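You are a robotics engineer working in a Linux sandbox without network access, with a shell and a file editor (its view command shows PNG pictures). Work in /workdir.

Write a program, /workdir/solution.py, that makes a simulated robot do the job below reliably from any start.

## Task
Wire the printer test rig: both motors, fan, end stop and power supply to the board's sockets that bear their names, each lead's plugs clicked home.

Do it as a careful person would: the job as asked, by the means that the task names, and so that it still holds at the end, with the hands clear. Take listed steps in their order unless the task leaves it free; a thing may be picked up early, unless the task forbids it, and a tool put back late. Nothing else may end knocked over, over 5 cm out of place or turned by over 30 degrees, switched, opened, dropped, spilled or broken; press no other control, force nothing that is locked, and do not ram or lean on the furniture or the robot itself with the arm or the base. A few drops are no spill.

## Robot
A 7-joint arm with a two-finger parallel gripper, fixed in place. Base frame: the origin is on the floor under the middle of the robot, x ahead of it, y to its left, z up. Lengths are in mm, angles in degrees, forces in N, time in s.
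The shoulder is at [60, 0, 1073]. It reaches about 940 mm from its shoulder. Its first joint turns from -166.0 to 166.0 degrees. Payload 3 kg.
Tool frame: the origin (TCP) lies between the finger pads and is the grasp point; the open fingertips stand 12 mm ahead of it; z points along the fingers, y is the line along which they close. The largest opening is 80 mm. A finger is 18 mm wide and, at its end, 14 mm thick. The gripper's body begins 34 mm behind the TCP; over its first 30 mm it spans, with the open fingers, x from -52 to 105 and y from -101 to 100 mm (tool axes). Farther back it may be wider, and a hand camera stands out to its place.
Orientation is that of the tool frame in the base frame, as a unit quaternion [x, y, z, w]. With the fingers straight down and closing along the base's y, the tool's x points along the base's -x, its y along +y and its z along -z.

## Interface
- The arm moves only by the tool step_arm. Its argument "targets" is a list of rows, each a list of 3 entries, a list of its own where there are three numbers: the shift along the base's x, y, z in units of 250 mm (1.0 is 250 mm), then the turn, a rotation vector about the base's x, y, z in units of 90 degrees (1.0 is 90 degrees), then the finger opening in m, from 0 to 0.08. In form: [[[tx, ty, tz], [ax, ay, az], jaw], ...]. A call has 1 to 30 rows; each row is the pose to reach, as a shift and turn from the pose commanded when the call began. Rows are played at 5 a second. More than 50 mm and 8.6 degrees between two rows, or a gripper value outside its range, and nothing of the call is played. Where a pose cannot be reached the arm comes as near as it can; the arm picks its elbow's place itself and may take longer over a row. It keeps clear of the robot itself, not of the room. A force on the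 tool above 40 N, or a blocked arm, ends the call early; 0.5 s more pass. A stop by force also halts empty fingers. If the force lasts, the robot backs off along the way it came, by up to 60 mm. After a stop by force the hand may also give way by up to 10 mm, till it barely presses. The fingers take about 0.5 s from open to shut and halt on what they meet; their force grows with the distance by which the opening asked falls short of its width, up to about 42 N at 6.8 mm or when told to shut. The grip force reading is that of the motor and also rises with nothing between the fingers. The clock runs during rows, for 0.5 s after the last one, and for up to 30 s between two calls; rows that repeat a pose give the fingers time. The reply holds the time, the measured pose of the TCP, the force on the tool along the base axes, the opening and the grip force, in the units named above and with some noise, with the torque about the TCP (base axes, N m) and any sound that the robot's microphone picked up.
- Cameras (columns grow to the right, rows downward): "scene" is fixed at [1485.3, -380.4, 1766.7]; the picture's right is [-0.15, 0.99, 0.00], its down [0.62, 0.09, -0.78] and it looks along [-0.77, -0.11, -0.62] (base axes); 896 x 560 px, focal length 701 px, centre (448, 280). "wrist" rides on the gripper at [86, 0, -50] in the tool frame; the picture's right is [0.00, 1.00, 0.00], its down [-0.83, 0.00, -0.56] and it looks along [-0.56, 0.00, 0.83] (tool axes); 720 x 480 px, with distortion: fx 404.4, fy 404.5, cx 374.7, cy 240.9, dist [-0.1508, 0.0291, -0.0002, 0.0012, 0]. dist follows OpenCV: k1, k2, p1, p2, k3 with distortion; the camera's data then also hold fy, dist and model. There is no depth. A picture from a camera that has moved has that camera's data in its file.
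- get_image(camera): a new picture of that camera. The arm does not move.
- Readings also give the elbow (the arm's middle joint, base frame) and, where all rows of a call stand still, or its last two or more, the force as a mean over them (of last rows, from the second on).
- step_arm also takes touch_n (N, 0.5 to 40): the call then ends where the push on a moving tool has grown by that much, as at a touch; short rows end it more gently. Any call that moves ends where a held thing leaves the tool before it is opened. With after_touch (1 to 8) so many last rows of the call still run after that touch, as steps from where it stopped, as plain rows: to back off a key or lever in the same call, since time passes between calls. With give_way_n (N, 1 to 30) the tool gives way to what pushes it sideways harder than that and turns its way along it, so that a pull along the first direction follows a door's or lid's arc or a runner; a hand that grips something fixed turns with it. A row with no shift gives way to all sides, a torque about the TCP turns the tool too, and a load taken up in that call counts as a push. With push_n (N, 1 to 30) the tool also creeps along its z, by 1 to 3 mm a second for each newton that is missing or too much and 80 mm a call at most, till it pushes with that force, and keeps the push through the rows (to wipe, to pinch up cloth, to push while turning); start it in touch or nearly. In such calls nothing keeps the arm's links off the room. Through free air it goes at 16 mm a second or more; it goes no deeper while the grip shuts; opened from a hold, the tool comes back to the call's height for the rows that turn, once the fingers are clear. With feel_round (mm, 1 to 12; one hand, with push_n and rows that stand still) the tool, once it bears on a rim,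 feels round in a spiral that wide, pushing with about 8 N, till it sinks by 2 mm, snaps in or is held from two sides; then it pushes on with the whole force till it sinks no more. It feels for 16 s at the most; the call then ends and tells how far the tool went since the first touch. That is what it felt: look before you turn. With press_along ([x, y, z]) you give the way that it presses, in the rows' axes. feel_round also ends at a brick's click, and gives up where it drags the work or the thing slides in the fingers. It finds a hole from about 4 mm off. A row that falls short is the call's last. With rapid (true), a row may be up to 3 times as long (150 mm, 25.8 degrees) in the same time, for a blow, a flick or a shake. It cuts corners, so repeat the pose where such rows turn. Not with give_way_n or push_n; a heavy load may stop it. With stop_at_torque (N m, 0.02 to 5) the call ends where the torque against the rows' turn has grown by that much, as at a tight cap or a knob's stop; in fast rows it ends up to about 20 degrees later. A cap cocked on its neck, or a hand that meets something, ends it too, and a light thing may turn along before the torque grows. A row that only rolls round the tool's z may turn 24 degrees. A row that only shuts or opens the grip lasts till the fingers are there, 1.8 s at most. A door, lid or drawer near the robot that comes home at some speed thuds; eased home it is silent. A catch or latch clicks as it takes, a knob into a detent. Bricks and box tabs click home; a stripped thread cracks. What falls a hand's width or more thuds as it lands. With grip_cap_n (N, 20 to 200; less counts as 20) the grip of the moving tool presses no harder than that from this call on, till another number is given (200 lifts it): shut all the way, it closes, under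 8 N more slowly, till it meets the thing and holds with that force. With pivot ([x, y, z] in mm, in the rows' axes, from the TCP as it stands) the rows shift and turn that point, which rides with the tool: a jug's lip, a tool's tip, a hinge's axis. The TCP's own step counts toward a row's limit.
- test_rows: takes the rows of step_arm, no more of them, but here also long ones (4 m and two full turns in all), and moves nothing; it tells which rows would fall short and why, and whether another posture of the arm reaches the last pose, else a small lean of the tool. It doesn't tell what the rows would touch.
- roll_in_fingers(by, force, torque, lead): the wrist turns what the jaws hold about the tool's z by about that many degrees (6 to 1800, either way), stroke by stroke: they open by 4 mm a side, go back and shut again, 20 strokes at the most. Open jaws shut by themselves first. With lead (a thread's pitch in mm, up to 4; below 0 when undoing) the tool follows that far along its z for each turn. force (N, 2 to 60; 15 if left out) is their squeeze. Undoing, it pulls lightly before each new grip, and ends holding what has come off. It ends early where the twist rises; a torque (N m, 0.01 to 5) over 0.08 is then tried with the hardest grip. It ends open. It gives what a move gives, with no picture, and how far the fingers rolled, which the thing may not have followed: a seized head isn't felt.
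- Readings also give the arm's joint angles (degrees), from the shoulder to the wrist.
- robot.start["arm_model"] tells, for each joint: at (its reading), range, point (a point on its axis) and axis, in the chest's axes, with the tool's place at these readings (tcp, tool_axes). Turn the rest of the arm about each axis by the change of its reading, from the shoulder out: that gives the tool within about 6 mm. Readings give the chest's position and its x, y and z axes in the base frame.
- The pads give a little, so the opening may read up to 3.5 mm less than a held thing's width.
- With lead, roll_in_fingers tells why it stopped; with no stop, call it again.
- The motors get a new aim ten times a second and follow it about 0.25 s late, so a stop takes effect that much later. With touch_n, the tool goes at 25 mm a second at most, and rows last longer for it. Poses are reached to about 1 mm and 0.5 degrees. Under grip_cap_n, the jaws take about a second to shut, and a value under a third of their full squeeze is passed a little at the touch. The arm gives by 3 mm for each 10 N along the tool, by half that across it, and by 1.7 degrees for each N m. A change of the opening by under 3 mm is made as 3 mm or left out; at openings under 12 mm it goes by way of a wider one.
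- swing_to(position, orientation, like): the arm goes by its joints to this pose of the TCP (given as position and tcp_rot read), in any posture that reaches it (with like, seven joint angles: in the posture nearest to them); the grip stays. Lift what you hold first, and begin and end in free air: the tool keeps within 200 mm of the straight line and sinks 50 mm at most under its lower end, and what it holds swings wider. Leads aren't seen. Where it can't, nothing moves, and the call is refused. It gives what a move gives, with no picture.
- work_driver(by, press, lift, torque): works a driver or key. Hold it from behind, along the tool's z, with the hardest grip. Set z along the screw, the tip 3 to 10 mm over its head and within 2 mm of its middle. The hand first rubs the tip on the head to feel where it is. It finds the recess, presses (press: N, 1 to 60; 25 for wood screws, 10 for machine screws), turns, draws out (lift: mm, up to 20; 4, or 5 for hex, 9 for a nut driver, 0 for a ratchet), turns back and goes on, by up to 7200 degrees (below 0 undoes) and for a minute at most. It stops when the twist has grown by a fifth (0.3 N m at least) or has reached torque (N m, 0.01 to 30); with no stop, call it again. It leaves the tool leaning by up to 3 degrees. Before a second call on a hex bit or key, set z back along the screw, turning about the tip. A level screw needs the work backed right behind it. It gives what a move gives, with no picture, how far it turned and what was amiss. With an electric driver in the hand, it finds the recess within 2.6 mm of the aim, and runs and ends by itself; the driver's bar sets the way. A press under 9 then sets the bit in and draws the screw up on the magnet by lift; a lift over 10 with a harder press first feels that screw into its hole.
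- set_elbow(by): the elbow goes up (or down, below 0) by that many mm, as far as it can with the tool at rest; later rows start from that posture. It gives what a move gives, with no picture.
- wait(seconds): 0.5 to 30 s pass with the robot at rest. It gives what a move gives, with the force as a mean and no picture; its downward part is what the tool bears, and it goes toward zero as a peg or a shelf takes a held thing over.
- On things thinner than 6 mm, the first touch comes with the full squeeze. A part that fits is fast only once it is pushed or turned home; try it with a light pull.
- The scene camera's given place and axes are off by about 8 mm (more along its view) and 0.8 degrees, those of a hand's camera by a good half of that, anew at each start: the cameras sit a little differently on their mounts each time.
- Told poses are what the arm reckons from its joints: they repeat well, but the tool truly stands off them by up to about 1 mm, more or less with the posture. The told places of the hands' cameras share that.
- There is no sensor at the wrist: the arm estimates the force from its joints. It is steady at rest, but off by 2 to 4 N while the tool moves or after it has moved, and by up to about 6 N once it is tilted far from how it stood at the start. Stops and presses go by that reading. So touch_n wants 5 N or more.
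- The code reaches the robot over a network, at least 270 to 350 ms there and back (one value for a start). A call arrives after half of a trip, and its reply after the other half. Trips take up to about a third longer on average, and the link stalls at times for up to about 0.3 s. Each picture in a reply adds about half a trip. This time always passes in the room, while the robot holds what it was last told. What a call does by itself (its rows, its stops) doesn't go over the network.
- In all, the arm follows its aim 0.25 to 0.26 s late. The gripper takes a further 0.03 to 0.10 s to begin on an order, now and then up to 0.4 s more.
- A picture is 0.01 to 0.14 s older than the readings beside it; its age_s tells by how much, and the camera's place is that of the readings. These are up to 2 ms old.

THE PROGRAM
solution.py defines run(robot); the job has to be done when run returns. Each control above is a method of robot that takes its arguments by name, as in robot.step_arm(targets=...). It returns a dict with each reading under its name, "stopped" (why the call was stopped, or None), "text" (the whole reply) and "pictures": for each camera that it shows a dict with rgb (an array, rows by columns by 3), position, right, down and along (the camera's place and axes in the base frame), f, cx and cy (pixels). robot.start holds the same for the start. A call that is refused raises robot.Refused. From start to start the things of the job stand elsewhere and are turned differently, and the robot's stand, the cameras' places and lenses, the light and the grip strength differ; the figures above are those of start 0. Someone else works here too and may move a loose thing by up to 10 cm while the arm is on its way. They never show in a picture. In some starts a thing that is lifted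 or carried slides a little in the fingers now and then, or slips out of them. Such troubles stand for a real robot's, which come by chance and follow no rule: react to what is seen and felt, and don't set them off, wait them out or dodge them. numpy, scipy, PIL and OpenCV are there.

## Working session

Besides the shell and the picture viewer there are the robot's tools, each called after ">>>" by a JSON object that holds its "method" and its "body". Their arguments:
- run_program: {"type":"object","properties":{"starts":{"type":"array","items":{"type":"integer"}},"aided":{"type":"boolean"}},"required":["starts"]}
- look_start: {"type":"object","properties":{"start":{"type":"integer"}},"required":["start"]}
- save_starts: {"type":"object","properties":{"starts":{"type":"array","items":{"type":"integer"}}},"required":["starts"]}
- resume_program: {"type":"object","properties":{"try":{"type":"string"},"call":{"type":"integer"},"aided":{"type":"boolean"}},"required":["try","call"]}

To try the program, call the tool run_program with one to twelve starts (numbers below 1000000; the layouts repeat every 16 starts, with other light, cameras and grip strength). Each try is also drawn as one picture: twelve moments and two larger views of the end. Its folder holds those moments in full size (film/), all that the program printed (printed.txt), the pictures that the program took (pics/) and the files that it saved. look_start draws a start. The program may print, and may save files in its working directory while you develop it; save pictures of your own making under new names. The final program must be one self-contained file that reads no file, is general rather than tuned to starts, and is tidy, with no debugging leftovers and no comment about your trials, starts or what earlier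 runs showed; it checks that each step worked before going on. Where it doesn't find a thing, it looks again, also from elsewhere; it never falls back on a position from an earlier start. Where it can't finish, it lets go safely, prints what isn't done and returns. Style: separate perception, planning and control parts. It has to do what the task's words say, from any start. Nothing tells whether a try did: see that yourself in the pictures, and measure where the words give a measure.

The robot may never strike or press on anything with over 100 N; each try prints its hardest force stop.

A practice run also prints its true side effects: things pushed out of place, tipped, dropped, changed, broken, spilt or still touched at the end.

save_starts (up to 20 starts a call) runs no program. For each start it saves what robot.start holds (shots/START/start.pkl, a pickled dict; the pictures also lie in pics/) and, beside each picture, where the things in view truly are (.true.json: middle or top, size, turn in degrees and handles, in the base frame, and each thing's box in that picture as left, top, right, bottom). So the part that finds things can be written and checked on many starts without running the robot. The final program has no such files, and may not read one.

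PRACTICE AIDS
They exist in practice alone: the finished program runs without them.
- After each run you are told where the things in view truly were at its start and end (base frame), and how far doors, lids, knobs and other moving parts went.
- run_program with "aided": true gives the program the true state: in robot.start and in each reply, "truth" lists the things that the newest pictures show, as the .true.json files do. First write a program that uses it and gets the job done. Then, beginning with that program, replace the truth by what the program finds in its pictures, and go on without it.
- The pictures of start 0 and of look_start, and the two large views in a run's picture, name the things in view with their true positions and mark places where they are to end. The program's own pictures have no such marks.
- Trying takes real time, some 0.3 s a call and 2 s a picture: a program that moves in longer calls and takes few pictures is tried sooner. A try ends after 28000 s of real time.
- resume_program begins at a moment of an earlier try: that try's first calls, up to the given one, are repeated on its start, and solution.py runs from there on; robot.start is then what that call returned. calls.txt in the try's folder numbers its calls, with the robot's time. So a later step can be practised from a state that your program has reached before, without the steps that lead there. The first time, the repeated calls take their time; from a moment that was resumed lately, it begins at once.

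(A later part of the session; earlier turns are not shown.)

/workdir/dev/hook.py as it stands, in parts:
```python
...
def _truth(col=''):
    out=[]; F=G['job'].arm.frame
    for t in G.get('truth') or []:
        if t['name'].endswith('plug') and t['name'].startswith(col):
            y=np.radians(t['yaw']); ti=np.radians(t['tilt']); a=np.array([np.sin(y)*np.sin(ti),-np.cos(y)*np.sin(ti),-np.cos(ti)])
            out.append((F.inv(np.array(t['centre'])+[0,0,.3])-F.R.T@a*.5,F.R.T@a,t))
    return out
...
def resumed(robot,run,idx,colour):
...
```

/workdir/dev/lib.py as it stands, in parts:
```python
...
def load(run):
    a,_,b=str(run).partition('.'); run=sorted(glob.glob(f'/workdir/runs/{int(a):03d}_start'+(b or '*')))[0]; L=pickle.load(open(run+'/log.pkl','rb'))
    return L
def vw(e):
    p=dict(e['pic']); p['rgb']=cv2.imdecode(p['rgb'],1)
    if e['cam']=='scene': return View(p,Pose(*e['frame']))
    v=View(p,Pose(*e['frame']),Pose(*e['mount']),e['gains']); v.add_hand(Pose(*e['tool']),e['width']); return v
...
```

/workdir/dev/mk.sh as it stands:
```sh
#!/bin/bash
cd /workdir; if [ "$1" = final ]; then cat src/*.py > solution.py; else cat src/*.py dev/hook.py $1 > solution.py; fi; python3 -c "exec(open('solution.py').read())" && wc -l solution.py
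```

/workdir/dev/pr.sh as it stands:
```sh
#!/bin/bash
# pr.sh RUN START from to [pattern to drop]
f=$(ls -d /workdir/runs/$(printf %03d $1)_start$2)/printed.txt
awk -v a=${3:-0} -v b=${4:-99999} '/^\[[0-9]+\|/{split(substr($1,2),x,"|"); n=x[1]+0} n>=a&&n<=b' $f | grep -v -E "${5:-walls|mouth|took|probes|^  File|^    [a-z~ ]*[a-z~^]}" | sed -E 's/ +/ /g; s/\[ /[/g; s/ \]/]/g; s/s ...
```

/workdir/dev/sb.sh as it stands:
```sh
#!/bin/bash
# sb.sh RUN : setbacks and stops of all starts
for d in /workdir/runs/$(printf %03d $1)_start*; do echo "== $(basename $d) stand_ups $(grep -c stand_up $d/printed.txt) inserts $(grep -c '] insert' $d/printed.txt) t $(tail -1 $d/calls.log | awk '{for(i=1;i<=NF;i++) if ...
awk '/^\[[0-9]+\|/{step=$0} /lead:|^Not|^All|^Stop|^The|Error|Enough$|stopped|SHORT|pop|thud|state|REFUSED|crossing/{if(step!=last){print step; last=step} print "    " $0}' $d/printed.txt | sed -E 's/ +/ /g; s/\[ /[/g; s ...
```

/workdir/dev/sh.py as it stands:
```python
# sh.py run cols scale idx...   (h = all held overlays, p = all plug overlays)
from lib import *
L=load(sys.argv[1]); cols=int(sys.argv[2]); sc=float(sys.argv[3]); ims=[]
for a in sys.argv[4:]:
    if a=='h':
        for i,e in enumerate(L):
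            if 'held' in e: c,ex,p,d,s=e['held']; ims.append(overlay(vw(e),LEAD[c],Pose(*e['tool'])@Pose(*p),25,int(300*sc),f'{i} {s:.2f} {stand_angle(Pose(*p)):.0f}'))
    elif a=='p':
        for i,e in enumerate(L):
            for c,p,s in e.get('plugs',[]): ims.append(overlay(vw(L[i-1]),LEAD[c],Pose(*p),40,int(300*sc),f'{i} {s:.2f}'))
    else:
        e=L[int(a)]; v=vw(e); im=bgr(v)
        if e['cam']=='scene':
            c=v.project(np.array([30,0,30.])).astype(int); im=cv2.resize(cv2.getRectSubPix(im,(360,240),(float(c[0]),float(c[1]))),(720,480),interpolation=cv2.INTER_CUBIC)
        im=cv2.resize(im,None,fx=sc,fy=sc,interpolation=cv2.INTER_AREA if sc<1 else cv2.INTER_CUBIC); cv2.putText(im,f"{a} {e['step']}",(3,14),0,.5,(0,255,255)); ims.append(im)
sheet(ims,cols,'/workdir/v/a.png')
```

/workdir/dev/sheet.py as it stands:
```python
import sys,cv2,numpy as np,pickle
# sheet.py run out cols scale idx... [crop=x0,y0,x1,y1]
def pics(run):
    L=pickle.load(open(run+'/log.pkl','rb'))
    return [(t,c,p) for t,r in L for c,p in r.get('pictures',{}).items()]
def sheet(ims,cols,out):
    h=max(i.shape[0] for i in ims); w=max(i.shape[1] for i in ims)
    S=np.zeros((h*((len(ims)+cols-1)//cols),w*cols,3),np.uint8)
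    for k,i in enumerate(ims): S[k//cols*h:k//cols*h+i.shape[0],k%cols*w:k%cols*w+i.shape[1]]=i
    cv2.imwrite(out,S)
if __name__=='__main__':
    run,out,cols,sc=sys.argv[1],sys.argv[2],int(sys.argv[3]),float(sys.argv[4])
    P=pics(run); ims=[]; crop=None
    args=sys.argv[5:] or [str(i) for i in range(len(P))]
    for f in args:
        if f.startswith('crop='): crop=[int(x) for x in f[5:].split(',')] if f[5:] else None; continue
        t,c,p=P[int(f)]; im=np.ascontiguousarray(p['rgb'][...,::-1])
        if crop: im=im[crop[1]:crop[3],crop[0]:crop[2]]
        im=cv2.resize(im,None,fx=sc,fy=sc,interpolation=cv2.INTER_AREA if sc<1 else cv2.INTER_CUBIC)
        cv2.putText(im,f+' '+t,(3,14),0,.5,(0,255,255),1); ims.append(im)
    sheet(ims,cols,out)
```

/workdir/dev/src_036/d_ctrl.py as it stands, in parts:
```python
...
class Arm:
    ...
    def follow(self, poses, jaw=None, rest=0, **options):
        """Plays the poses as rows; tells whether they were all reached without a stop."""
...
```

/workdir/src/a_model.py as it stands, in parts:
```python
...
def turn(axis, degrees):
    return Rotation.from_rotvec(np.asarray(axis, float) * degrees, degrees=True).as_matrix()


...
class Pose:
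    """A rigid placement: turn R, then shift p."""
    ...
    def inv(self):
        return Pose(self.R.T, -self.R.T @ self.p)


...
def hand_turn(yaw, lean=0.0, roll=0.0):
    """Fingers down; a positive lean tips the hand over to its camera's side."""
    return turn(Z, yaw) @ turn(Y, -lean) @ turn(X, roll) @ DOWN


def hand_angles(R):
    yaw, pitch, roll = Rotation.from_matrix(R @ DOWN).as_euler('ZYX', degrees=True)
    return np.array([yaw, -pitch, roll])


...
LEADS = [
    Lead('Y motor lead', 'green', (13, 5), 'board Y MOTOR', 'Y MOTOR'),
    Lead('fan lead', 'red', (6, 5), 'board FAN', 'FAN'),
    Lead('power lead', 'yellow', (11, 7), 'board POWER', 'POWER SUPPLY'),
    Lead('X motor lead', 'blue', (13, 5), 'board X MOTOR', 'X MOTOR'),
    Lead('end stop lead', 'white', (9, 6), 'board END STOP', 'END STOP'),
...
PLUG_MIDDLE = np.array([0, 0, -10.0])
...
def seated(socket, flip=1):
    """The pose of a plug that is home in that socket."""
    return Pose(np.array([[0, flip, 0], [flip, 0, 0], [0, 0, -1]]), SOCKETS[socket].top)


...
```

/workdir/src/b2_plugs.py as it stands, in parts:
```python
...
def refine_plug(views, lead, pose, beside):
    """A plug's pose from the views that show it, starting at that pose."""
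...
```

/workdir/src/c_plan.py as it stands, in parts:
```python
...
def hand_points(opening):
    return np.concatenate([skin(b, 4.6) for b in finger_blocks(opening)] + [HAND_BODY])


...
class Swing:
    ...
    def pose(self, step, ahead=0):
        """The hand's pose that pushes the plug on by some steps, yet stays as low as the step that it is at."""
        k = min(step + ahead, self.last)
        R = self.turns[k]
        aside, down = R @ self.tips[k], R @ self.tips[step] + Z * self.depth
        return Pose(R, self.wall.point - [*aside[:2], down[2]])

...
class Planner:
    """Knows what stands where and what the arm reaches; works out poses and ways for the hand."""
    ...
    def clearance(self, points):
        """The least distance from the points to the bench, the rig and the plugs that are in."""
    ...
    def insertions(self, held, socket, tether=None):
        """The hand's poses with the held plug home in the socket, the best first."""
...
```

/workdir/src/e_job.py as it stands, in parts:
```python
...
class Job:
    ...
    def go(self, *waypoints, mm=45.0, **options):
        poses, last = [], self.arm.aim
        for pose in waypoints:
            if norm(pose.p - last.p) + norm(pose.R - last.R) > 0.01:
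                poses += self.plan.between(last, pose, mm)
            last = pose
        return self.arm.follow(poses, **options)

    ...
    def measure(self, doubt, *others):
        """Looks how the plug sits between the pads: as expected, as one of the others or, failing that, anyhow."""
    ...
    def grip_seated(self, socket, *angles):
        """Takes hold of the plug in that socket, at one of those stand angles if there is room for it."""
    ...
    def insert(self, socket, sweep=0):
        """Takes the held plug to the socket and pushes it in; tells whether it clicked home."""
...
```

```bash
cd /workdir; dev/sb.sh 43 40 | grep -v "check white\|crossing" | cut -c1-130
```

```text
== 043_start17 stand_ups 15 inserts 16 t 1216.0
[165|301] pick red FAN
 fan lead: no plug can be gripped where it lies
[173|320] unplug red board FAN
 [178] [-4.2 0.7 67.2] F [-0.8 0.1 -0.6] w 15.4 35.2 pop
[230|430] insert red board FAN
 fan lead: the plug can not go in as it is held
[560|1063] insert white END STOP
 end stop lead: the plug can not go in as it is held
 All ten plugs have clicked home.
== 043_start18 stand_ups 15 inserts 11 t 971.2
[10|15] pick green board Y MOTOR
 All ten plugs have clicked home.
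== 043_start19 stand_ups 10 inserts 11 t 850.0
 All ten plugs have clicked home.
== 043_start20 stand_ups 14 inserts 12 t 974.3
[219|403] pick yellow board POWER
 power lead: the plug is not in the hand
[389|702] stand_up blue X MOTOR
 [395] [-1.3 -121.3 39.7] F [-3.3 -1.2 0.4] w 0.0 23.8 STOP2 the held thing left the t
 X motor lead: STOP2 the held thing left the t
 All ten plugs have clicked home.
== 043_start25 stand_ups 24 inserts 13 t 1289.0
[46|77] stand_up green board Y MOTOR
 Y motor lead: the plug can not go in as it is held
[228|416] stand_up red FAN
 [238] [63.1 -80.6 58.2] F [-1.6 -3.1 -2.4] w 0.0 2.8 STOP5 the held thing left the t
 fan lead: STOP5 the held thing left the t
[242|443] pick red FAN
 fan lead: no plug can be gripped where it lies
[250|461] unplug red board FAN
 [255] [-3.5 0.1 67.5] F [0. 2.3 -2.3] w 15.2 29.2 pop
 All ten plugs have clicked home.
== 043_start27 stand_ups 14 inserts 15 t 1151.3
[329|620] pick blue X MOTOR
 X motor lead: no plug can be gripped where it lies
[339|634] unplug blue board X MOTOR
 [344] [-2.5 -65.2 67.9] F [0.4 -0.9 -1.] w 15.3 29.1 pop
[362|681] pick blue X MOTOR
 X motor lead: no plug can be gripped where it lies
[372|694] unplug blue board X MOTOR
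 [377] [-3.1 -65.3 67.7] F [-0.5 -1.6 -0.2] w 15.3 28.9 pop
[446|839] insert blue board X MOTOR
 X motor lead: the plug did not click home
[475|900] stand_up blue board X MOTOR
 [479] [0.3 -49.5 45.7] F [-0.4 -2. 2.2] w 15.3 28.5 STOP4 the force on the tool cha
 All ten plugs have clicked home.
== 043_start28 stand_ups 14 inserts 10 t 899.9
[208|376] pick yellow board POWER
 [224] [-20.5 -201.3 22.] F [1.5 -1.3 -0.4] w 30.1 0.0 STOP5 the force on the tool cha
 power lead: something is in the way of the fingers
[438|803] pick white END STOP
 [448] [30.4 -178.9 22.1] F [-0. -0.7 0.4] w 23.2 0.4 STOP7 the force on the tool cha
 All ten plugs have clicked home.
== 043_start29 stand_ups 11 inserts 12 t 981.8
[146|269] pick red FAN
 fan lead: no plug can be gripped where it lies
[154|289] unplug red board FAN
 [159] [-5.1 0.6 67.7] F [1.2 0.9 -0.9] w 15.3 31.1 pop
 state Y MOTOR hidden
 All ten plugs have clicked home.
== 043_start30 stand_ups 17 inserts 11 t 1084.1
[48|112] stand_up green board Y MOTOR
 Y motor lead: the plug can not go in as it is held
[58|128] put_down green 
 [59] [105.6 361.7 303.8] F [-1.1 3.3 -0.6] w 15.1 33.8 SHORT 
 Y motor lead: while putting it down, a pose is out of reach
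 [61] [105.8 361.2 304.4] F [-1.9 2.8 -0.2] w 23.1 0.1 thud
[195|390] pick red FAN
 fan lead: the fingers did not close squarely on the plug
[223|438] stand_up red FAN
 [227] [63.3 -89.5 48.3] F [-1.2 2.1 1.6] w 15.3 34.3 STOP4 the force on the tool cha
[303|591] pick yellow POWER SUPPLY
 power lead: the fingers did not close squarely on the plug
[524|1010] stand_up white END STOP
 [527] [0.5 -102.9 35.7] F [-1.3 1.2 1.] w 10.1 33.7 STOP4 the force on the tool cha
 All ten plugs have clicked home.
== 043_start32 stand_ups 15 inserts 16 t 1429.6
[14|20] pick green board Y MOTOR
[121|224] stand_up red board FAN
 fan lead: the plug can not go in as it is held
[216|417] pick red FAN
 fan lead: no plug can be gripped where it lies
[244|465] unplug red board FAN
 [246] [-7.4 -0.6 54.9] F [1.4 -1.3 -0.5] w 21.3 0.6 STOP7 the force on the tool cha
 [248] [-6.6 -0.3 49.9] F [1.5 -2.5 0.8] w 19.4 0.8 STOP7 the force on the tool cha
 [250] [-5.3 -0.6 45.2] F [0.8 -2. 2.] w 19.4 0.4 STOP9 the force on the tool cha
 [253] [-4.5 -0.8 66.1] F [2.3 -2. -1.7] w 15.4 31.1 pop
[273|524] pick red board FAN
 fan lead: no loose plug was found
[301|566] unplug red FAN
 [306] [59.6 -103.2 65.3] F [1.7 -0.6 -0.4] w 15.4 24.7 pop
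[531|1006] pick blue X MOTOR
 X motor lead: no plug can be gripped where it lies
[541|1019] unplug blue board X MOTOR
 [546] [-3.9 -65.7 67.2] F [1.6 -1.8 -1.5] w 15.4 32.1 pop
[564|1066] pick blue X MOTOR
 X motor lead: no plug can be gripped where it lies
[574|1084] unplug blue board X MOTOR
 [579] [-5. -66. 65.9] F [1.5 -1.2 -0.7] w 15.4 25.6 pop
 All ten plugs have clicked home.
```

```bash
cd /workdir; dev/pr.sh 43 32 14 135 'grasp|took|mouth' | cut -c1-150; cat > dev/t38.py <<'EOF'
from lib import *
# track the seated height of one colour's plugs over a run
L=load(sys.argv[1]); col=sys.argv[2]; last=None
for i,e in enumerate(L):
    F=Pose(*e['frame']); T=[(F.inv(np.array(t['centre'])).round().tolist(),t['tilt']) for t in e['truth'] or [] if t['name'].startswith(col) and t['name'].endswith('plug')]
    if len(T)==2 and (last is None or abs(np.array(sorted(t[0] for t in T))-last).max()>1.1): print(i,e['n'],e['step'],T); last=np.array(sorted(t[0] for t in T))
EOF
cd dev; python3 t38.py 43.32 green | tail -12
```

```text
[14|20] pick green board Y MOTOR
 #9 plug [-14.8 358.3 5.3] dir 146 dip -1 roll 1 sc 0.95 err [1.5 -0.2 0.] 1
 #9 plug [-40.9 317.8 5.7] dir 147 dip -4 roll 6 sc 0.94 err [0.8 0.4 0.5] 4
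 crossing 172 [51.5 259.9 2.5]
 crossing 85 [39.1 262.7 2.5]
 #11 held [3.9 6.9] 91 sc 0.67 w 15 exp [2.7 8.4] 90 true [4.7 7.] [90, 90]
[28|47] stand_up green board Y MOTOR
 wall ([63.0, -94.0, 24.0], 42, 6.0, 19)
 #12 hanging [11.7 7. 0.]
 swing 1/5/8 1/8/13 2/9/15 4/11/17 7/11/17 12/7/10 17/4/6 19/3/7
 #13 held [-4.5 9.3] 21 sc 0.61@21 0.30@91 w 15 exp [-2.4 8.7] 15 true [-5.4 9.7] [21, 21]
 #14 hanging [20.3 10. 0.]
[46|87] insert green board Y MOTOR
 #15 held [-6. 10.6] 25 sc 0.69 w 15 exp [-4.5 9.3] 21 true [-4.2 9.3] [22, 20]
 probes [5.6, 5.6, 6.6] -> [1. -0.] hand [-0. 24.7 -0.1]
 push 6.0/5 5.2/9 4.0/10 3.0/14 0.2/10 True grip 27.5
[60|111] pick green Y MOTOR
 #18 plug [109.6 121.3 46.4] dir 98 dip -1 roll 10 sc 0.92 err [0.6 -1.6 0.1] 178
 #20 held [4.2 6.7] 91 sc 0.67 w 15 exp [3.3 8.] 90 true [5. 6.7] [90, 90]
[73|131] stand_up green Y MOTOR
 wall ([83.0, -28.0, 60.0], 42, 5.2, 18)
 swing 0/5/10 0/8/12 1/10/15 3/10/17 5/10/18 9/9/14 14/5/10 18/3/7
 #21 held [-2.1 11.6] 27 sc 0.68@27 0.42@83 w 15 exp [-1.6 8.7] 19 true [-2.9 12.3] [25, 27]
[87|156] insert green Y MOTOR
 #22 held [-2.5 12.] 27 sc 0.64 w 15 exp [-2.1 11.6] 27 true [-2. 11.6] [27, 27]
 probes [6.9, 7.0, 7.1, 7.3, 7.1, 6.9, 6.2] -> [1. -1.6] hand [0.2 27.4 -0.]
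 push 6.2/7 5.8/10 5.7/13 5.5/12 4.0/12 2.5/11 -0.1/10 True grip 29.6
[108|202] pick red board FAN
 #25 plug [18.9 195. 7.8] dir -166 dip -1 roll 90 sc 0.93 err [0.7 0.2 -0.4] 26
 #25 plug [16.3 239. 11.1] dir 167 dip 17 roll 89 sc 0.93 err [1.5 -0.2 0.7] 84
 #27 held [3.6 9.5] 93 sc 0.69 w 10 exp [2.4 11.4] 90 true [3.6 10.2] [93, 89]
[121|224] stand_up red board FAN
 wall ([56.0, 164.0, 41.0], 42, 6.0, 20)
 swing 1/5/9 1/7/14 2/9/16 5/9/15 10/6/12 14/4/8 17/3/5 20/2/6
 #28 held [-6.8 13.] 23 sc 0.60@23 0.47@102 w 10 exp [-5.1 9.8] 15 true [-7.5 13.4] [21, 21]
fan lead: the plug can not go in as it is held
[134|246] put_down red 
 #29 hanging [0. 0. 0.]
11 27 pick green board Y MOTOR [([-17.0, 359.0, 36.0], 90), ([-42.0, 318.0, 6.0], 90)]
12 30 stand_up green board Y MOTOR [([95.0, 110.0, 298.0], 90), ([108.0, 169.0, 66.0], 5)]
13 43 stand_up green board Y MOTOR [([63.0, -87.0, 54.0], 0), ([76.0, 124.0, 47.0], 83)]
14 45 None [([66.0, 147.0, 294.0], 21), ([115.0, 158.0, 94.0], 4)]
15 48 insert green board Y MOTOR [([-0.0, 34.0, 54.0], 1), ([108.0, 122.0, 46.0], 90)]
16 62 pick green Y MOTOR [([-2.0, 34.0, 35.0], 2), ([109.0, 122.0, 46.0], 90)]
20 73 pick green Y MOTOR [([-2.0, 34.0, 35.0], 2), ([109.0, 122.0, 77.0], 90)]
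21 87 stand_up green Y MOTOR [([-1.0, 33.0, 35.0], 2), ([82.0, -21.0, 89.0], 1)]
22 90 insert green Y MOTOR [([-1.0, 33.0, 35.0], 2), ([83.0, -38.0, 89.0], 0)]
23 110 pick red board FAN [([-1.0, 33.0, 35.0], 2), ([82.0, -38.0, 70.0], 2)]
81 372 insert red FAN [([-1.0, 33.0, 35.0], 2), ([85.0, -37.0, 72.0], 10)]
83 389 pick yellow board POWER [([-1.0, 33.0, 35.0], 2), ([83.0, -37.0, 72.0], 7)]
```

```bash
cd /workdir; grep -n "pop\|thud" runs/043_start32/calls.log | cut -c1-150; dev/pr.sh 43 32 340 392 'grasp|took|mouth' | cut -c1-150; awk '$1>=355 && $1<=373' runs/043_start32/calls.log | cut -c1-135; cd dev; python3 sh.py 43.32 3 0.6 79 80 81 -4 -3 -2
```

```text
200:253 unplug red board FAN 483.7 5  [-4.5 -0.8 66.1] [-0.2 21.1  0.2] F [ 2.3 -2.  -1.7] 15.4 31.1 [-11.   9. -28. 137.   7.  14.   2.] | heard: pop
238:306 unplug red FAN 578.0 5  [  59.6 -103.2   65.3] [-0.2 17.2 -0. ] F [ 1.7 -0.6 -0.4] 15.4 24.7 [-21.  20. -28. 121.  22.  26. -20.] | heard: pop
432:546 unplug blue board X MOTOR 1030.5 5  [ -3.9 -65.7  67.2] [-0.6 17.   0.3] F [ 1.6 -1.8 -1.5] 15.4 32.1 [ -6.  10. -39. 134.  17.  21. -13.] | h
459:579 unplug blue board X MOTOR 1095.7 5  [ -5.  -66.   65.9] [-0.3 25.   0.5] F [ 1.5 -1.2 -0.7] 15.4 25.6 [ -7.  10. -36. 139.  28.   9. -22.] | h
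[343|649] stand_up red FAN
 wall ([63.0, -94.0, 24.0], 40, 6.0, 11)
 swing 2/4/6 3/6/10 7/4/7 10/3/5 11/3/4
 #79 held [-3.7 15.4] 6 sc 0.60@6 0.30@63 w 15 exp [-2.2 12.9] 19 true [-4. 15.5] [6, 44]
[353|667] insert red FAN
 #80 held [-2.6 14.6] 5 sc 0.86 w 15 exp [-3.7 15.4] 6 true [-3.3 15.2] [4, 6]
 probes [6.2, 5.8, 7.1] -> [1. -0.] hand [-0.2 5.1 0.2]
 push 5.7/5 4.7/8 3.8/11 3.6/15 3.1/13 2.6/15 2.1/14 0.8/14 0.3/18 -0.0/16 -0.6/19 False grip 26.4
 #81 held [-2.7 10.2] 18 sc 0.79 w 15 exp [-2.6 14.6] 5 true [-2.2 10.6] [-31, 17]
[372|708] insert red FAN
 #82 held [-2. 9.5] 20 sc 0.69 w 15 exp [-2.7 10.2] 18 true [-2.8 10.4] [17, 19]
 probes [6.4, 6.3, 7.2] -> [1. -0.] hand [-0.3 20.3 0.2]
 push 6.2/7 4.9/9 4.1/12 3.8/14 0.8/8 True grip 26.5
[387|740] pick yellow board POWER
 #85 none; truth [array([98. , -238.4, 5.2]), array([89. , -285.8, 5.2])]
 #88 plug [100.1 -238.7 4.6] dir 168 dip 0 roll 4 sc 0.91 err [2. -0.3 -0.6] 1
 #88 plug [90.1 -285.9 5.3] dir 169 dip 0 roll 3 sc 0.89 err [1.1 -0.1 0.1] 0
 #90 held [4.3 6.3] 90 sc 0.78 w 15 exp [2.2 7.9] 90 true [4.3 6.7] [90, 90]
355 insert red FAN 675.9 25  [  56.9 -103.2   68.6] [-0.2  5.6  0.2] F [ 0.8  0.1 -1.9] 15.1 24.5 [-15.  24. -37. 112.  21.  45. -18.] 
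357 insert red FAN 679.6 9  [  59.  -103.2   54.5] [-0.4  5.3  0.2] F [-2.4 -1.8  5.7] 15.1 25.5 [-16.  26. -36. 112.  23.  44. -19.] |
358 insert red FAN 681.9 7  [  60.  -103.    54.1] [-0.4  5.3  0.2] F [-2.2 -2.2  9.1] 15.1 26.1 [-16.  26. -36. 111.  23.  44. -19.] |
359 insert red FAN 684.3 8  [  57.4 -102.4   55.4] [-0.3  5.4  0.5] F [0.3 0.2 8.5] 15.1 25.7 [-16.  25. -36. 112.  23.  44. -19.] | 
360 insert red FAN 686.6 7  [  60.1 -102.9   54. ] [-0.4  5.5  0.5] F [ 2.1 -0.3  5.1] 15.1 25.8 [-16.  26. -36. 112.  23.  44. -19.] |
361 insert red FAN 688.2 4  [  59.9 -103.2   53. ] [-0.4  5.5  0.5] F [0.9 0.5 8.3] 15.1 25.8 [-16.  26. -36. 112.  23.  43. -19.] | 
362 insert red FAN 689.8 4  [  60.5 -103.4   52.1] [-0.4  5.6  0.4] F [-0.6 -0.7 11.4] 15.1 25.9 [-16.  26. -36. 112.  23.  43. -19.] |
363 insert red FAN 691.5 4  [  62.9 -103.4   52.1] [-0.4  1.7  0.3] F [-0.4  0.2 14.5] 15.1 26.0 [-17.  28. -36. 108.  22.  49. -18.] |
364 insert red FAN 693.3 5  [  60.  -103.7   51. ] [-0.6  9.9  0.3] F [ 3.1 -1.1 13.2] 15.1 26.1 [-16.  24. -35. 115.  25.  36. -20.] |
365 insert red FAN 695.6 7  [  65.1 -103.6   51.2] [-0.4 -2.1  0.3] F [-1.7 -0.2 14.7] 15.1 25.6 [-18.  30. -35. 104.  21.  55. -17.] |
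366 insert red FAN 698.1 8  [  58.4 -103.4   49.4] [-0.8 14.1  0.1] F [ 6.3 -2.  13.8] 15.1 25.9 [-16.  23. -34. 119.  26.  30. -22.] |
367 insert red FAN 699.9 5  [  61.1 -103.7   49.1] [-0.6  6.   0.2] F [ 1.  -1.2 14.4] 15.1 25.6 [-17.  26. -35. 112.  23.  42. -19.] |
368 insert red FAN 701.8 5  [  64.2 -104.    48.8] [-0.2  0.9  0.2] F [-0.2 -2.5 18.2] 15.1 26.3 [-18.  29. -35. 107.  22.  50. -18.] |
369 insert red FAN 703.8 6  [  59.8 -103.6   47.7] [-0.5 11.4  0.2] F [ 5.5  0.2 16.1] 15.1 25.5 [-17.  24. -34. 116.  25.  34. -21.] |
370 insert red FAN 706.4 9  [  67.  -103.9   47.9] [-0.3 -5.7  0.8] F [-4.9 -0.9 18.9] 15.1 26.4 [-20.  32. -34. 100.  21.  60. -17.] |
371 insert red FAN 708.4 6  [  66.1 -103.3   66.9] [-0.6 -6.6  0.3] F [ 1.1 -0.6 -2.4] 15.1 26.0 [-20.  31. -35.  98.  19.  63. -16.] |
373 insert red FAN 711.3 4  [  56.7 -102.9   61.6] [-0.6 18.1  0.3] F [ 2.1 -1.1  0.5] 15.1 25.7 [-17.  20. -32. 122.  27.  25. -23.] |
```

View /workdir/v/a.png

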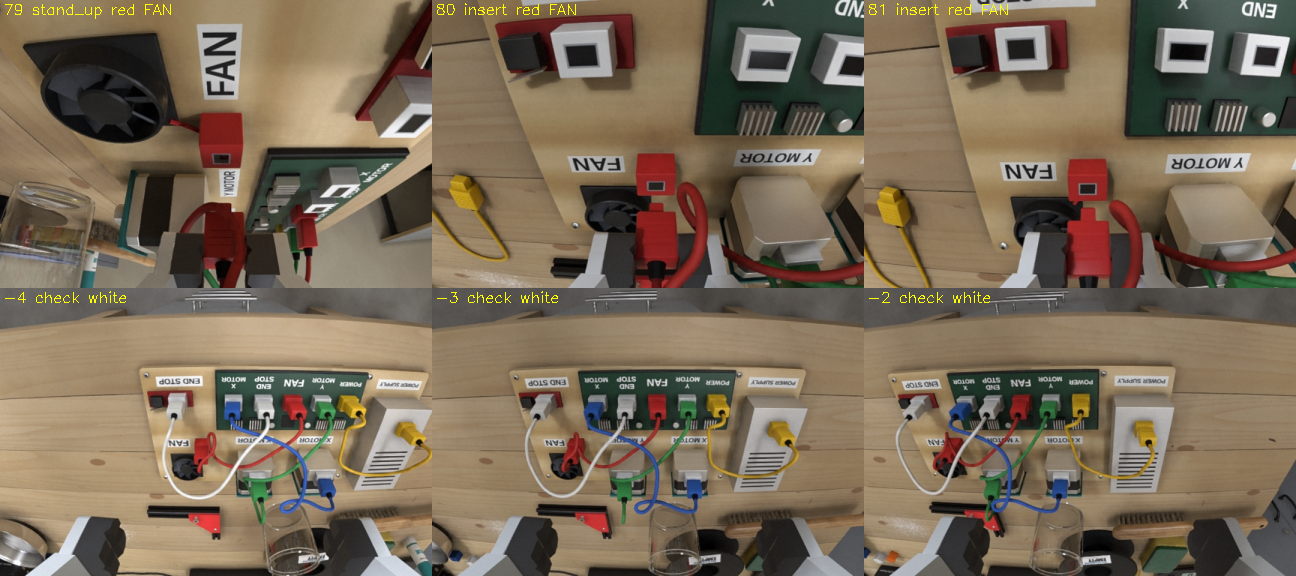

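```bash
cd /workdir; cat > dev/x13.py <<'EOF'
def _run(robot):
    job=resumed(robot,'043_start32',80,'red'); a=job.arm; plan=job.plan
    def snap(t):
        r=robot.get_image(camera='scene'); print(t,r.get('heard'),list(r)[:30] if t==0 else '',a.pose.p,hand_angles(a.pose.R),[(t[0],t[2]['tilt']) for t in _truth('green')])
    snap(0)
    a.follow([Pose(hand_turn(-.3,-5.7,.8),[67,-103.9,43.5])][:0])
    job.go(Pose(hand_turn(-.3,-6.5),[67,-103.9,43]),mm=1.5,rest=2); print(a.reply.get('heard')); snap(1)
    job.go(a.pose+Z*20,mm=5); print(a.reply.get('heard')); snap(2)
    job.go(Pose(hand_turn(0,20),[56,-103.5,64])); snap(3)
    job.measure((2.5,10)); job.insert('FAN'); snap(4)
    job.lead=LEADS[0]; job.grip_seated('Y MOTOR'); snap(5)
    for k in range(5):
        job.go(a.aim+Z*-1.2,mm=1.5,rest=2); print(a.pose.p,a.force,a.reply.get('heard'))
    snap(6)
DOTS=0
EOF
dev/mk.sh dev/x13.py
```

```text
1990 solution.py
```

>>> {"method": "resume_program", "body": {"try": "043_start32", "call": 369, "aided": true}}

```text
start 32: the program ran to its end; ended at 749 s after 28 calls; force stops 0; side effects: rig green lead is still touched; picture: runs/044_start32/film.png
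truly, at the start (base frame, mm): green motor lead middle [735.0, -179.0, 884.0]; green plug middle [744.0, -102.0, 885.0], turned -169.0 degrees; green plug middle [697.0, -113.0, 885.0], turned -169.0 degrees; red fan lead middle [728.0, -249.0, 883.0]; red plug middle [679.0, -190.0, 886.0], turned -121.0 degrees; red plug middle [655.0, -231.0, 885.0], turned -124.0 degrees; yellow power lead middle [422.0, -678.0, 883.0]; yellow plug middle [401.0, -604.0, 885.0], turned -146.0 degrees; yellow plug middle [361.0, -631.0, 885.0], turned -146.0 degrees; white switch lead middle [317.0, -638.0, 883.0]; white plug middle [259.0, -582.0, 885.0], turned -106.0 degrees; white plug middle [246.0, -628.0, 885.0], turned -106.0 degrees; blue motor lead middle [208.0, -751.0, 883.0]; blue plug middle [192.0, -676.0, 885.0], turned -150.0 degrees; blue plug middle [151.0, -700.0, 885.0], turned -150.0 degrees
truly, at the end (base frame, mm): green motor lead middle [531.0, -430.0, 949.0]; green plug middle [524.0, -343.0, 915.0], turned -136.0 degrees; green plug middle [534.0, -453.0, 951.0], turned 45.0 degrees; red fan lead middle [484.0, -429.0, 930.0]; red plug middle [501.0, -367.0, 915.0], turned -136.0 degrees; red plug middle [471.0, -459.0, 905.0], turned 56.0 degrees; yellow power lead middle [422.0, -678.0, 883.0]; yellow plug middle [401.0, -604.0, 885.0], turned -146.0 degrees; yellow plug middle [361.0, -631.0, 885.0], turned -146.0 degrees; white switch lead middle [317.0, -638.0, 883.0]; white plug middle [246.0, -628.0, 885.0], turned -106.0 degrees; blue motor lead middle [208.0, -751.0, 883.0]; blue plug middle [192.0, -676.0, 885.0], turned -150.0 degrees; blue plug middle [151.0, -700.0, 885.0], turned -150.0 degrees; frame corner screw middle [560.0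, -600.0, 902.0], turned to 0.0 degrees (shut 0.0, open 1440.0); glass wash jar middle [679.0, -509.0, 925.0], turned -135.0 degrees
truly, parts that move: frame corner screw turns from 0 (shut) to 1440 (open) degrees: 0 at the start, 0 to 0 on the way, 0 at the end; filament dryer dial turns from 0 (shut) to 180 (open) degrees: 0 at the start, 0 to 0 on the way, 0 at the end
0 None ['stopped', 'text', 'taken', 'truth', 'pictures'] [  59.9 -103.5   47.9] [-0.5 11.4  0.2] [(array([-0.9, 32.9, 35.7]), 2), (array([ 83.4, -38.2,  70.7]), 4)]
None
1 None  [  65.9 -104.    47.2] [ 0.1 -6.1  0.9] [(array([-0.9, 32.9, 35.7]), 2)]
None
2 None  [  62.9 -103.4   56.7] [-0.3 -7.4  1.1] [(array([-0.9, 32.9, 35.7]), 2)]
3 None  [  52.8 -102.9   54.2] [-0.1 18.8  0.1] [(array([-0.9, 32.9, 35.7]), 2), (array([ 84.1, -37.5,  71.7]), 8)]
   #4 held [-3.6 10.2] 6 sc 0.83 w 15 exp [-2.6 14.6] 5 true [-4.4 10.6] [8, 30]
[9|713] insert red FAN
   #5 held [-3.3 10. ] 6 sc 0.63 w 15 exp [-3.6 10.2] 6 true [-4.2 10.8] [3, 7]
   mouth None
   probes [5.9, 4.5, 4.9] -> [0. 0.] hand [-0.2  6.3  0.2]
   push 3.2/18 3.0/17 2.8/17 2.2/12 -3.0/15 False grip 28.0
   #6 held [-3.3 10. ] 6 sc 0.30@6 0.30@10 0.37@35 0.30@90 w 15 exp [-3.3 10. ] 6 true [-1.9  5.7] [-20, 38]
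4 None  [  50.9 -103.5   50.2] [-0.2  9.3  0.3] [(array([-0.9, 32.9, 35.7]), 2), (array([ 84.1, -37.5,  71.7]), 7)]
   took w 18.9 f 32.9 off [-3.6  0.4 -8.8]
Traceback (most recent call last):
  File "solution.py", line 1948, in _t2
    try: _t(j,*a)
         ~~^^^^^^
  File "solution.py", line 1553, in take
    raise Setback('the fingers did not close squarely on the plug')
<run_path>.Setback: the fingers did not close squarely on the plug
cpu 5 
.
```

```bash
cd /workdir; cat > dev/x13.py <<'EOF'
def _run(robot):
    job=resumed(robot,'043_start32',83,'green'); a=job.arm; plan=job.plan
    def snap(t):
        r=robot.get_image(camera='scene'); print(t,a.pose.p,hand_angles(a.pose.R),[(t[0],t[2]['tilt']) for t in _truth('green')])
    job.grip_seated('Y MOTOR'); snap(5)
    for k in range(6):
        job.go(a.aim+Z*-1.0,mm=1.5,rest=2); print(a.pose.p,a.force,a.reply.get('heard'))
    snap(6)
    for k in range(10):
        job.go(a.aim+Z*1.5,mm=1.5,rest=2); print(a.pose.p,a.force,a.reply.get('heard'))
DOTS=0
EOF
dev/mk.sh dev/x13.py
```

```text
1986 solution.py
```

>>> {"method": "resume_program", "body": {"try": "043_start32", "call": 387, "aided": true}}

```text
start 32: the program ran to its end; ended at 775 s after 24 calls; force stops 0; side effects: rig green lead b is still touched; picture: runs/045_start32/film.png
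truly, at the start (base frame, mm): green motor lead middle [735.0, -179.0, 884.0]; green plug middle [744.0, -102.0, 885.0], turned -169.0 degrees; green plug middle [697.0, -113.0, 885.0], turned -169.0 degrees; red fan lead middle [728.0, -249.0, 883.0]; red plug middle [679.0, -190.0, 886.0], turned -121.0 degrees; red plug middle [655.0, -231.0, 885.0], turned -124.0 degrees; yellow power lead middle [422.0, -678.0, 883.0]; yellow plug middle [401.0, -604.0, 885.0], turned -146.0 degrees; yellow plug middle [361.0, -631.0, 885.0], turned -146.0 degrees; white switch lead middle [317.0, -638.0, 883.0]; white plug middle [259.0, -582.0, 885.0], turned -106.0 degrees; white plug middle [246.0, -628.0, 885.0], turned -106.0 degrees; blue motor lead middle [208.0, -751.0, 883.0]; blue plug middle [192.0, -676.0, 885.0], turned -150.0 degrees; blue plug middle [151.0, -700.0, 885.0], turned -150.0 degrees
truly, at the end (base frame, mm): green motor lead middle [531.0, -424.0, 962.0]; green plug middle [524.0, -343.0, 915.0], turned -136.0 degrees; green plug middle [533.0, -454.0, 960.0], turned 45.0 degrees; red fan lead middle [483.0, -441.0, 937.0]; red plug middle [501.0, -367.0, 915.0], turned -136.0 degrees; red plug middle [471.0, -484.0, 914.0], turned 44.0 degrees; yellow power lead middle [422.0, -678.0, 883.0]; yellow plug middle [401.0, -604.0, 885.0], turned -146.0 degrees; yellow plug middle [361.0, -631.0, 885.0], turned -146.0 degrees; white switch lead middle [317.0, -638.0, 883.0]; blue motor lead middle [208.0, -751.0, 883.0]; blue plug middle [192.0, -676.0, 885.0], turned -150.0 degrees; blue plug middle [151.0, -700.0, 885.0], turned -150.0 degrees; frame corner screw middle [560.0, -600.0, 902.0], turned to 0.0 degrees (shut 0.0, open 1440.0);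 glass wash jar middle [679.0, -509.0, 925.0], turned -135.0 degrees; frame corner middle [567.0, -637.0, 889.0], turned -135.0 degrees
truly, parts that move: filament dryer dial turns from 0 (shut) to 180 (open) degrees: 0 at the start, 0 to 0 on the way, 0 at the end; frame corner screw turns from 0 (shut) to 1440 (open) degrees: 0 at the start, 0 to 0 on the way, 0 at the end
   took w 15.4 f 25.6 off [-0.2 -0.2  0.1]
5 [ 79.  -38.2  77.2] [-0.2 21.   0. ] [(array([-0.9, 32.9, 35.7]), 2), (array([ 83.4, -38.2,  72.7]), 6)]
[ 78.9 -38.3  77.2] [1.3 0.  2.8] None
[ 78.9 -38.3  77.2] [0.8 0.1 4.8] None
[ 78.9 -38.3  77.2] [0.3 0.1 6.6] None
[ 78.9 -38.2  77.1] [-0.2  0.2  8.3] None
[ 78.9 -38.   76.2] [-0.9  0.   8.9] None
[ 78.4 -38.   75.5] [-0.5 -0.   9.4] None
6 [ 78.4 -38.   75.5] [-0.1 21.3  0.1] [(array([-0.9, 32.9, 35.7]), 2), (array([ 83.4, -38.2,  70.7]), 6)]
[ 78.5 -38.   75.4] [-2.3  0.1  7. ] None
[ 78.4 -37.9  75.4] [ 1.3 -0.1  4.6] None
[ 78.4 -37.9  75.4] [ 1.5 -0.1  0.9] None
[ 78.6 -37.9  75.5] [-1.3 -0.1  0.4] None
[ 78.6 -37.9  75.6] [ 1.2 -0.3 -5.6] None
[ 78.9 -38.   77.8] [ 1.2 -0.4 -7.1] None
     [19] [ 79.3 -37.6  82.4] F [-0.3 -0.2 -1.7] w 15.4 25.4  pop
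[ 79.3 -37.6  82.4] [-0.3 -0.2 -1.7] pop
[ 79.3 -37.8  82.9] [ 0.8 -0.1 -0.4] None
[ 79.4 -38.   84.6] [ 1.4 -1.  -1.8] None
[ 79.3 -38.   85.8] [ 2.1 -2.2 -1.2] None
cpu 0 
.
```

```bash
cd /workdir/dev; cat > t39.py <<'EOF'
from lib import *
import multiprocessing as mp
cv2.setNumThreads(1)
def one(d):
    L=pickle.load(open(d+'/log.pkl','rb')); V=[vw(e) for e in L[-4:-1]]; out=[]
    if not (L[-2]['step'] or '').startswith('check'): return os.path.basename(d),[]
    for lead in LEADS:
        for s in (lead.board,lead.device):
            r=refine_plug(V,lead,seated(s),[]); m=r.pose(PLUG_MIDDLE)-seated(s)(PLUG_MIDDLE)
            out.append((m[2],np.degrees(np.arccos(-r.pose.R[2,2])),r.score))
    return os.path.basename(d),out
if __name__=='__main__':
    with mp.Pool(2) as p:
        for n,o in p.imap(one,sorted(glob.glob('/workdir/runs/04[03]_start*'))): print(n[-8:],*[f'{z:4.1f}/{t:2.0f}/{s*100:2.0f}' for z,t,s in o])
EOF
python3 t39.py
```

```text
_start15  3.0/ 5/80  1.6/ 5/77  0.8/ 3/ 0  1.4/ 4/ 0 -0.9/ 2/ 0 -2.1/ 5/ 0  1.7/ 4/87  1.2/ 7/84  0.6/ 7/ 0  1.0/ 1/ 0
_start16  3.2/ 4/81  0.6/ 4/53  2.5/ 2/ 0  1.8/ 6/ 0 -0.6/10/ 0 -1.8/ 9/ 0  2.2/ 5/86  1.4/ 5/83  0.0/ 2/ 0  1.7/ 3/ 0
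_start21  4.4/ 9/76  0.5/ 5/64  1.2/ 7/ 0  1.9/ 5/ 0 -0.4/ 3/ 0 -1.8/ 8/ 0  0.9/ 3/86  0.6/ 5/85  0.0/ 3/ 0  1.1/ 6/ 0
_start22  4.7/ 8/78  2.5/ 3/59  1.3/ 4/ 0  1.8/ 3/ 0 -0.2/ 6/ 0 -1.6/ 0/ 0  1.7/ 4/88  2.0/ 3/84  1.1/ 9/ 0  1.5/ 8/ 0
_start23  4.0/ 7/77  3.8/24/77  2.3/ 7/ 0  1.3/ 9/81 -0.8/ 5/ 0 -2.6/ 9/ 0  2.4/ 6/87  2.3/11/83  1.9/ 9/ 0  2.6/ 4/ 0
_start24  2.1/ 4/82  1.7/ 4/82  2.6/ 8/ 0  2.1/ 3/59 -0.2/ 5/ 0 -0.8/ 3/80  0.8/ 3/87  1.4/ 3/81  0.1/ 4/ 0 -0.2/ 4/ 0
_start26  1.8/ 4/80  1.4/ 3/48  1.0/ 3/ 0  0.3/ 6/ 0  0.6/ 4/ 0 -3.4/13/ 0  1.4/ 4/88  1.2/ 5/83 -0.4/ 3/ 0  0.7/ 3/ 0
0_start3  2.9/ 4/82  2.5/ 8/83  2.5/ 5/ 0  1.5/ 8/60  0.3/ 6/ 0 -1.4/14/ 0  1.4/ 1/87  1.9/ 4/83  2.1/ 8/ 0  1.5/ 7/ 0
_start17  2.0/ 4/83  1.3/ 6/54  1.7/ 8/ 0  1.3/ 6/57 -0.1/ 3/ 0 -1.8/ 3/ 0  0.8/ 4/87  1.2/ 6/84 -0.0/ 2/ 0  0.4/ 5/ 0
_start18  4.2/ 6/77  2.2/ 3/83  1.9/ 9/ 0  1.2/10/ 0 -1.4/ 8/ 0 -3.7/ 8/ 0  1.5/ 6/71  0.7/ 6/82  0.7/ 8/ 0  1.7/ 7/ 0
_start19  3.3/ 5/80  4.4/14/53  2.4/ 7/ 0  1.8/11/81  0.0/ 2/ 0 -1.9/ 4/ 0  2.3/ 4/85  2.2/11/79  1.6/ 3/ 0  1.1/ 6/ 0
_start20  1.6/ 4/82  3.8/18/42  1.6/ 6/ 0  0.5/ 7/82 -1.3/ 5/ 0 -1.8/ 4/ 0  1.2/ 5/88  0.7/ 4/84  0.2/ 6/ 0  0.8/13/ 0
_start25  2.7/ 3/78 -0.6/ 6/47  1.7/ 5/ 0  1.4/ 8/82 -1.0/ 9/ 0 -1.8/ 7/ 0  2.5/ 6/85  1.4/ 9/69  1.7/ 8/ 0  0.6/ 1/ 0
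_start27  2.9/ 5/79  3.3/ 2/75  1.1/ 7/ 0  0.3/ 9/79 -1.5/ 4/ 0 -2.1/ 6/81  1.0/ 4/79  0.9/ 8/84  0.7/ 9/ 0  0.2/ 6/ 0
_start28  5.4/ 9/76  1.3/ 5/74  2.4/ 6/ 0  2.1/ 5/ 0  0.4/ 6/ 0 -1.5/ 5/ 0  2.1/ 3/86  2.0/ 4/77  2.8/10/ 0  1.5/ 7/ 0
_start29  4.1/ 7/79  3.2/ 2/28  1.5/ 5/ 0 -0.3/ 4/ 0  0.3/ 3/ 0 -1.6/ 4/ 0  1.0/ 4/88  0.5/ 7/62 -0.0/ 4/ 0  1.0/13/ 0
_start30  2.6/ 1/80  1.4/14/90  1.7/ 6/ 0  1.9/ 8/ 0  1.2/11/ 0 -2.0/ 6/78  2.1/ 3/85  1.6/ 4/79  1.7/ 9/ 0  2.2/ 2/ 0
_start32  2.7/ 5/79  2.6/ 9/74  1.7/ 8/ 0  4.1/13/ 0 -0.6/ 8/ 0 -2.2/ 5/ 0  1.2/ 3/87  1.1/ 7/83 -0.1/ 1/ 0  0.8/10/ 0
```

```bash
cd /workdir/dev; cat > t40.py <<'EOF'
from lib import *
L=load('43.32'); e=L[80]; held=Pose(*e['held'][2]); F=Pose(*e['frame'])
pl=Planner(F.inv(np.array([60,0,1073.]))); pl.plugged=set(e['plugged']); print(pl.plugged)
home=pl.insertions(held,'FAN')[0]; tip=(home@held)(Z*7)+Z*3; hand=hand_points(16); print(home.p,hand_angles(home.R))
for t in (0,4,-4,8,-8,12,-12):
    R=turn(home.R[:,1],t); p=Pose(R,tip-R@tip)@home; print(t,p.p,hand_angles(p.R)[1].round(),round(pl.clearance(p(hand)),1))
for p,l in (((64.2,-104,48.8),.9),((59.8,-103.6,47.7),11.4),((67,-103.9,47.9),-5.7),((65.1,-103.6,51.2),-2.1)): print(p,l,round(pl.clearance(Pose(hand_turn(0,l),p)(hand)),1))
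EOF
python3 t40.py; cd ..; dev/pr.sh 43 25 10 75 'grasp|took|mouth|plug \[' | cut -c1-150; dev/pr.sh 43 30 10 75 'grasp|took|mouth|plug \[' | cut -c1-150
```

```text
{'Y MOTOR', 'board Y MOTOR', 'board FAN'}
[  59.29 -103.55   48.34] [-0.21  5.12  0.16]
0 [  59.29 -103.55   48.34] 5.0 1.6
4 [  61.27 -103.55   48.54] 1.0 0.6
-4 [  57.32 -103.54   48.  ] 9.0 4.6
8 [  63.27 -103.56   48.61] -3.0 -0.4
-8 [  55.38 -103.53   47.52] 13.0 8.6
12 [  65.27 -103.57   48.54] -7.0 -1.1
-12 [  53.48 -103.52   46.91] 17.0 10.4
(64.2, -104, 48.8) 0.9 0.3
(59.8, -103.6, 47.7) 11.4 4.2
(67, -103.9, 47.9) -5.7 -1.6
(65.1, -103.6, 51.2) -2.1 0.9
[10|14] pick green board Y MOTOR
 #9 held [3.6 6.1] 93 sc 0.63 w 15 exp [2.8 7.1] 89 true [2. 5.9] [92, 88]
[23|36] stand_up green board Y MOTOR
 wall ([83.0, -28.0, 60.0], 42, 5.1, 21)
 #10 hanging [2.7 27.8 0.]
 swing 3/3/5 3/6/9 3/9/14 3/12/20 3/14/22 4/16/25
 #11 held [4.9 5.5] 90 sc 0.74@90 0.74@90 w 15 exp [2.8 6.7] 78 true [1.8 6.2] [88, -4]
[36|62] stand_up green board Y MOTOR
 wall ([83.0, -28.0, 60.0], 42, 5.2, 20)
 swing 4/1/0 4/4/3 5/7/7 5/11/15 5/14/20 6/16/23
 #12 held [1.8 7.3] 80 sc 0.72@80 0.73@80 w 15 exp [3.5 6.6] 66 true [1.4 6.7] [80, 2]
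[46|77] stand_up green board Y MOTOR
 wall ([83.0, -28.0, 60.0], 36, 3.6, 18)
 swing 2/4/3 2/7/10 2/10/14 2/13/18 3/15/23
 #13 held [1.7 7.2] 78 sc 0.83@78 0.82@78 w 15 exp [1. 7.5] 68 true [1. 6.7] [77, -5]
Y motor lead: the plug can not go in as it is held
[56|93] put_down green 
 #14 hanging [13.3 27.3 0.]
[66|118] pick green board Y MOTOR
 #19 held [2.4 6.7] 77 sc 0.83 w 15 exp [2.2 6.9] 77 true [1.4 5.9] [78, 102]
[12|51] pick green board Y MOTOR
 #10 held [3.2 6.6] 92 sc 0.65 w 15 exp [3.2 6.7] 89 true [1.8 6.4] [91, 89]
[25|72] stand_up green board Y MOTOR
 wall ([83.0, -28.0, 60.0], 42, 5.1, 19)
 #11 hanging [-4.6 16.3 0.]
 swing 2/4/8 2/7/14 2/10/18 2/12/22 2/15/24 4/16/25
 #12 held [2.5 7.1] 83 sc 0.74@83 0.73@83 w 15 exp [2.3 7.1] 77 true [2.6 6.4] [83, 1]
[39|100] stand_up green board Y MOTOR
 wall ([83.0, -28.0, 60.0], 42, 4.7, 17)
 swing 2/4/8 2/8/13 2/11/19 2/14/23 3/17/27
 #13 held [2.2 7.2] 80 sc 0.81@80 0.79@80 w 15 exp [1.8 7.4] 72 true [2.1 6.6] [79, 1]
[48|112] stand_up green board Y MOTOR
 wall ([83.0, -28.0, 60.0], 36, 3.8, 16)
 swing 2/4/9 2/8/14 2/11/20 2/14/24 2/17/27
 #14 held [2. 7.3] 80 sc 0.81@80 0.81@80 w 15 exp [1.7 7.4] 72 true [2.5 6.6] [79, -11]
Y motor lead: the plug can not go in as it is held
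[58|128] put_down green 
 [59] [105.6 361.7 303.8] F [-1.1 3.3 -0.6] w 15.1 33.8 SHORT 
Y motor lead: while putting it down, a pose is out of reach
 [61] [105.8 361.2 304.4] F [-1.9 2.8 -0.2] w 23.1 0.1 thud
[61|137] pick green board Y MOTOR
 #19 held [5. 10.5] 85 sc 0.55 w 15 exp [3.7 10.7] 87 true [4.9 10.] [86, -38]
[74|158] stand_up green board Y MOTOR
 wall ([83.0, -28.0, 60.0], 42, 5.6, 17)
 #20 hanging [0.3 -4. 0.]
 swing 1/6/12 1/9/15 4/8/16 8/7/13 12/4/9 14/4/9 17/4/8
 #21 held [-2.4 12.5] 14 sc 0.57@14 0.55@42 w 15 exp [-2.8 13.1] 19 true [-1.3 11.8] [38, 12]
 #22 hanging [1.8 11.7 0.]
```

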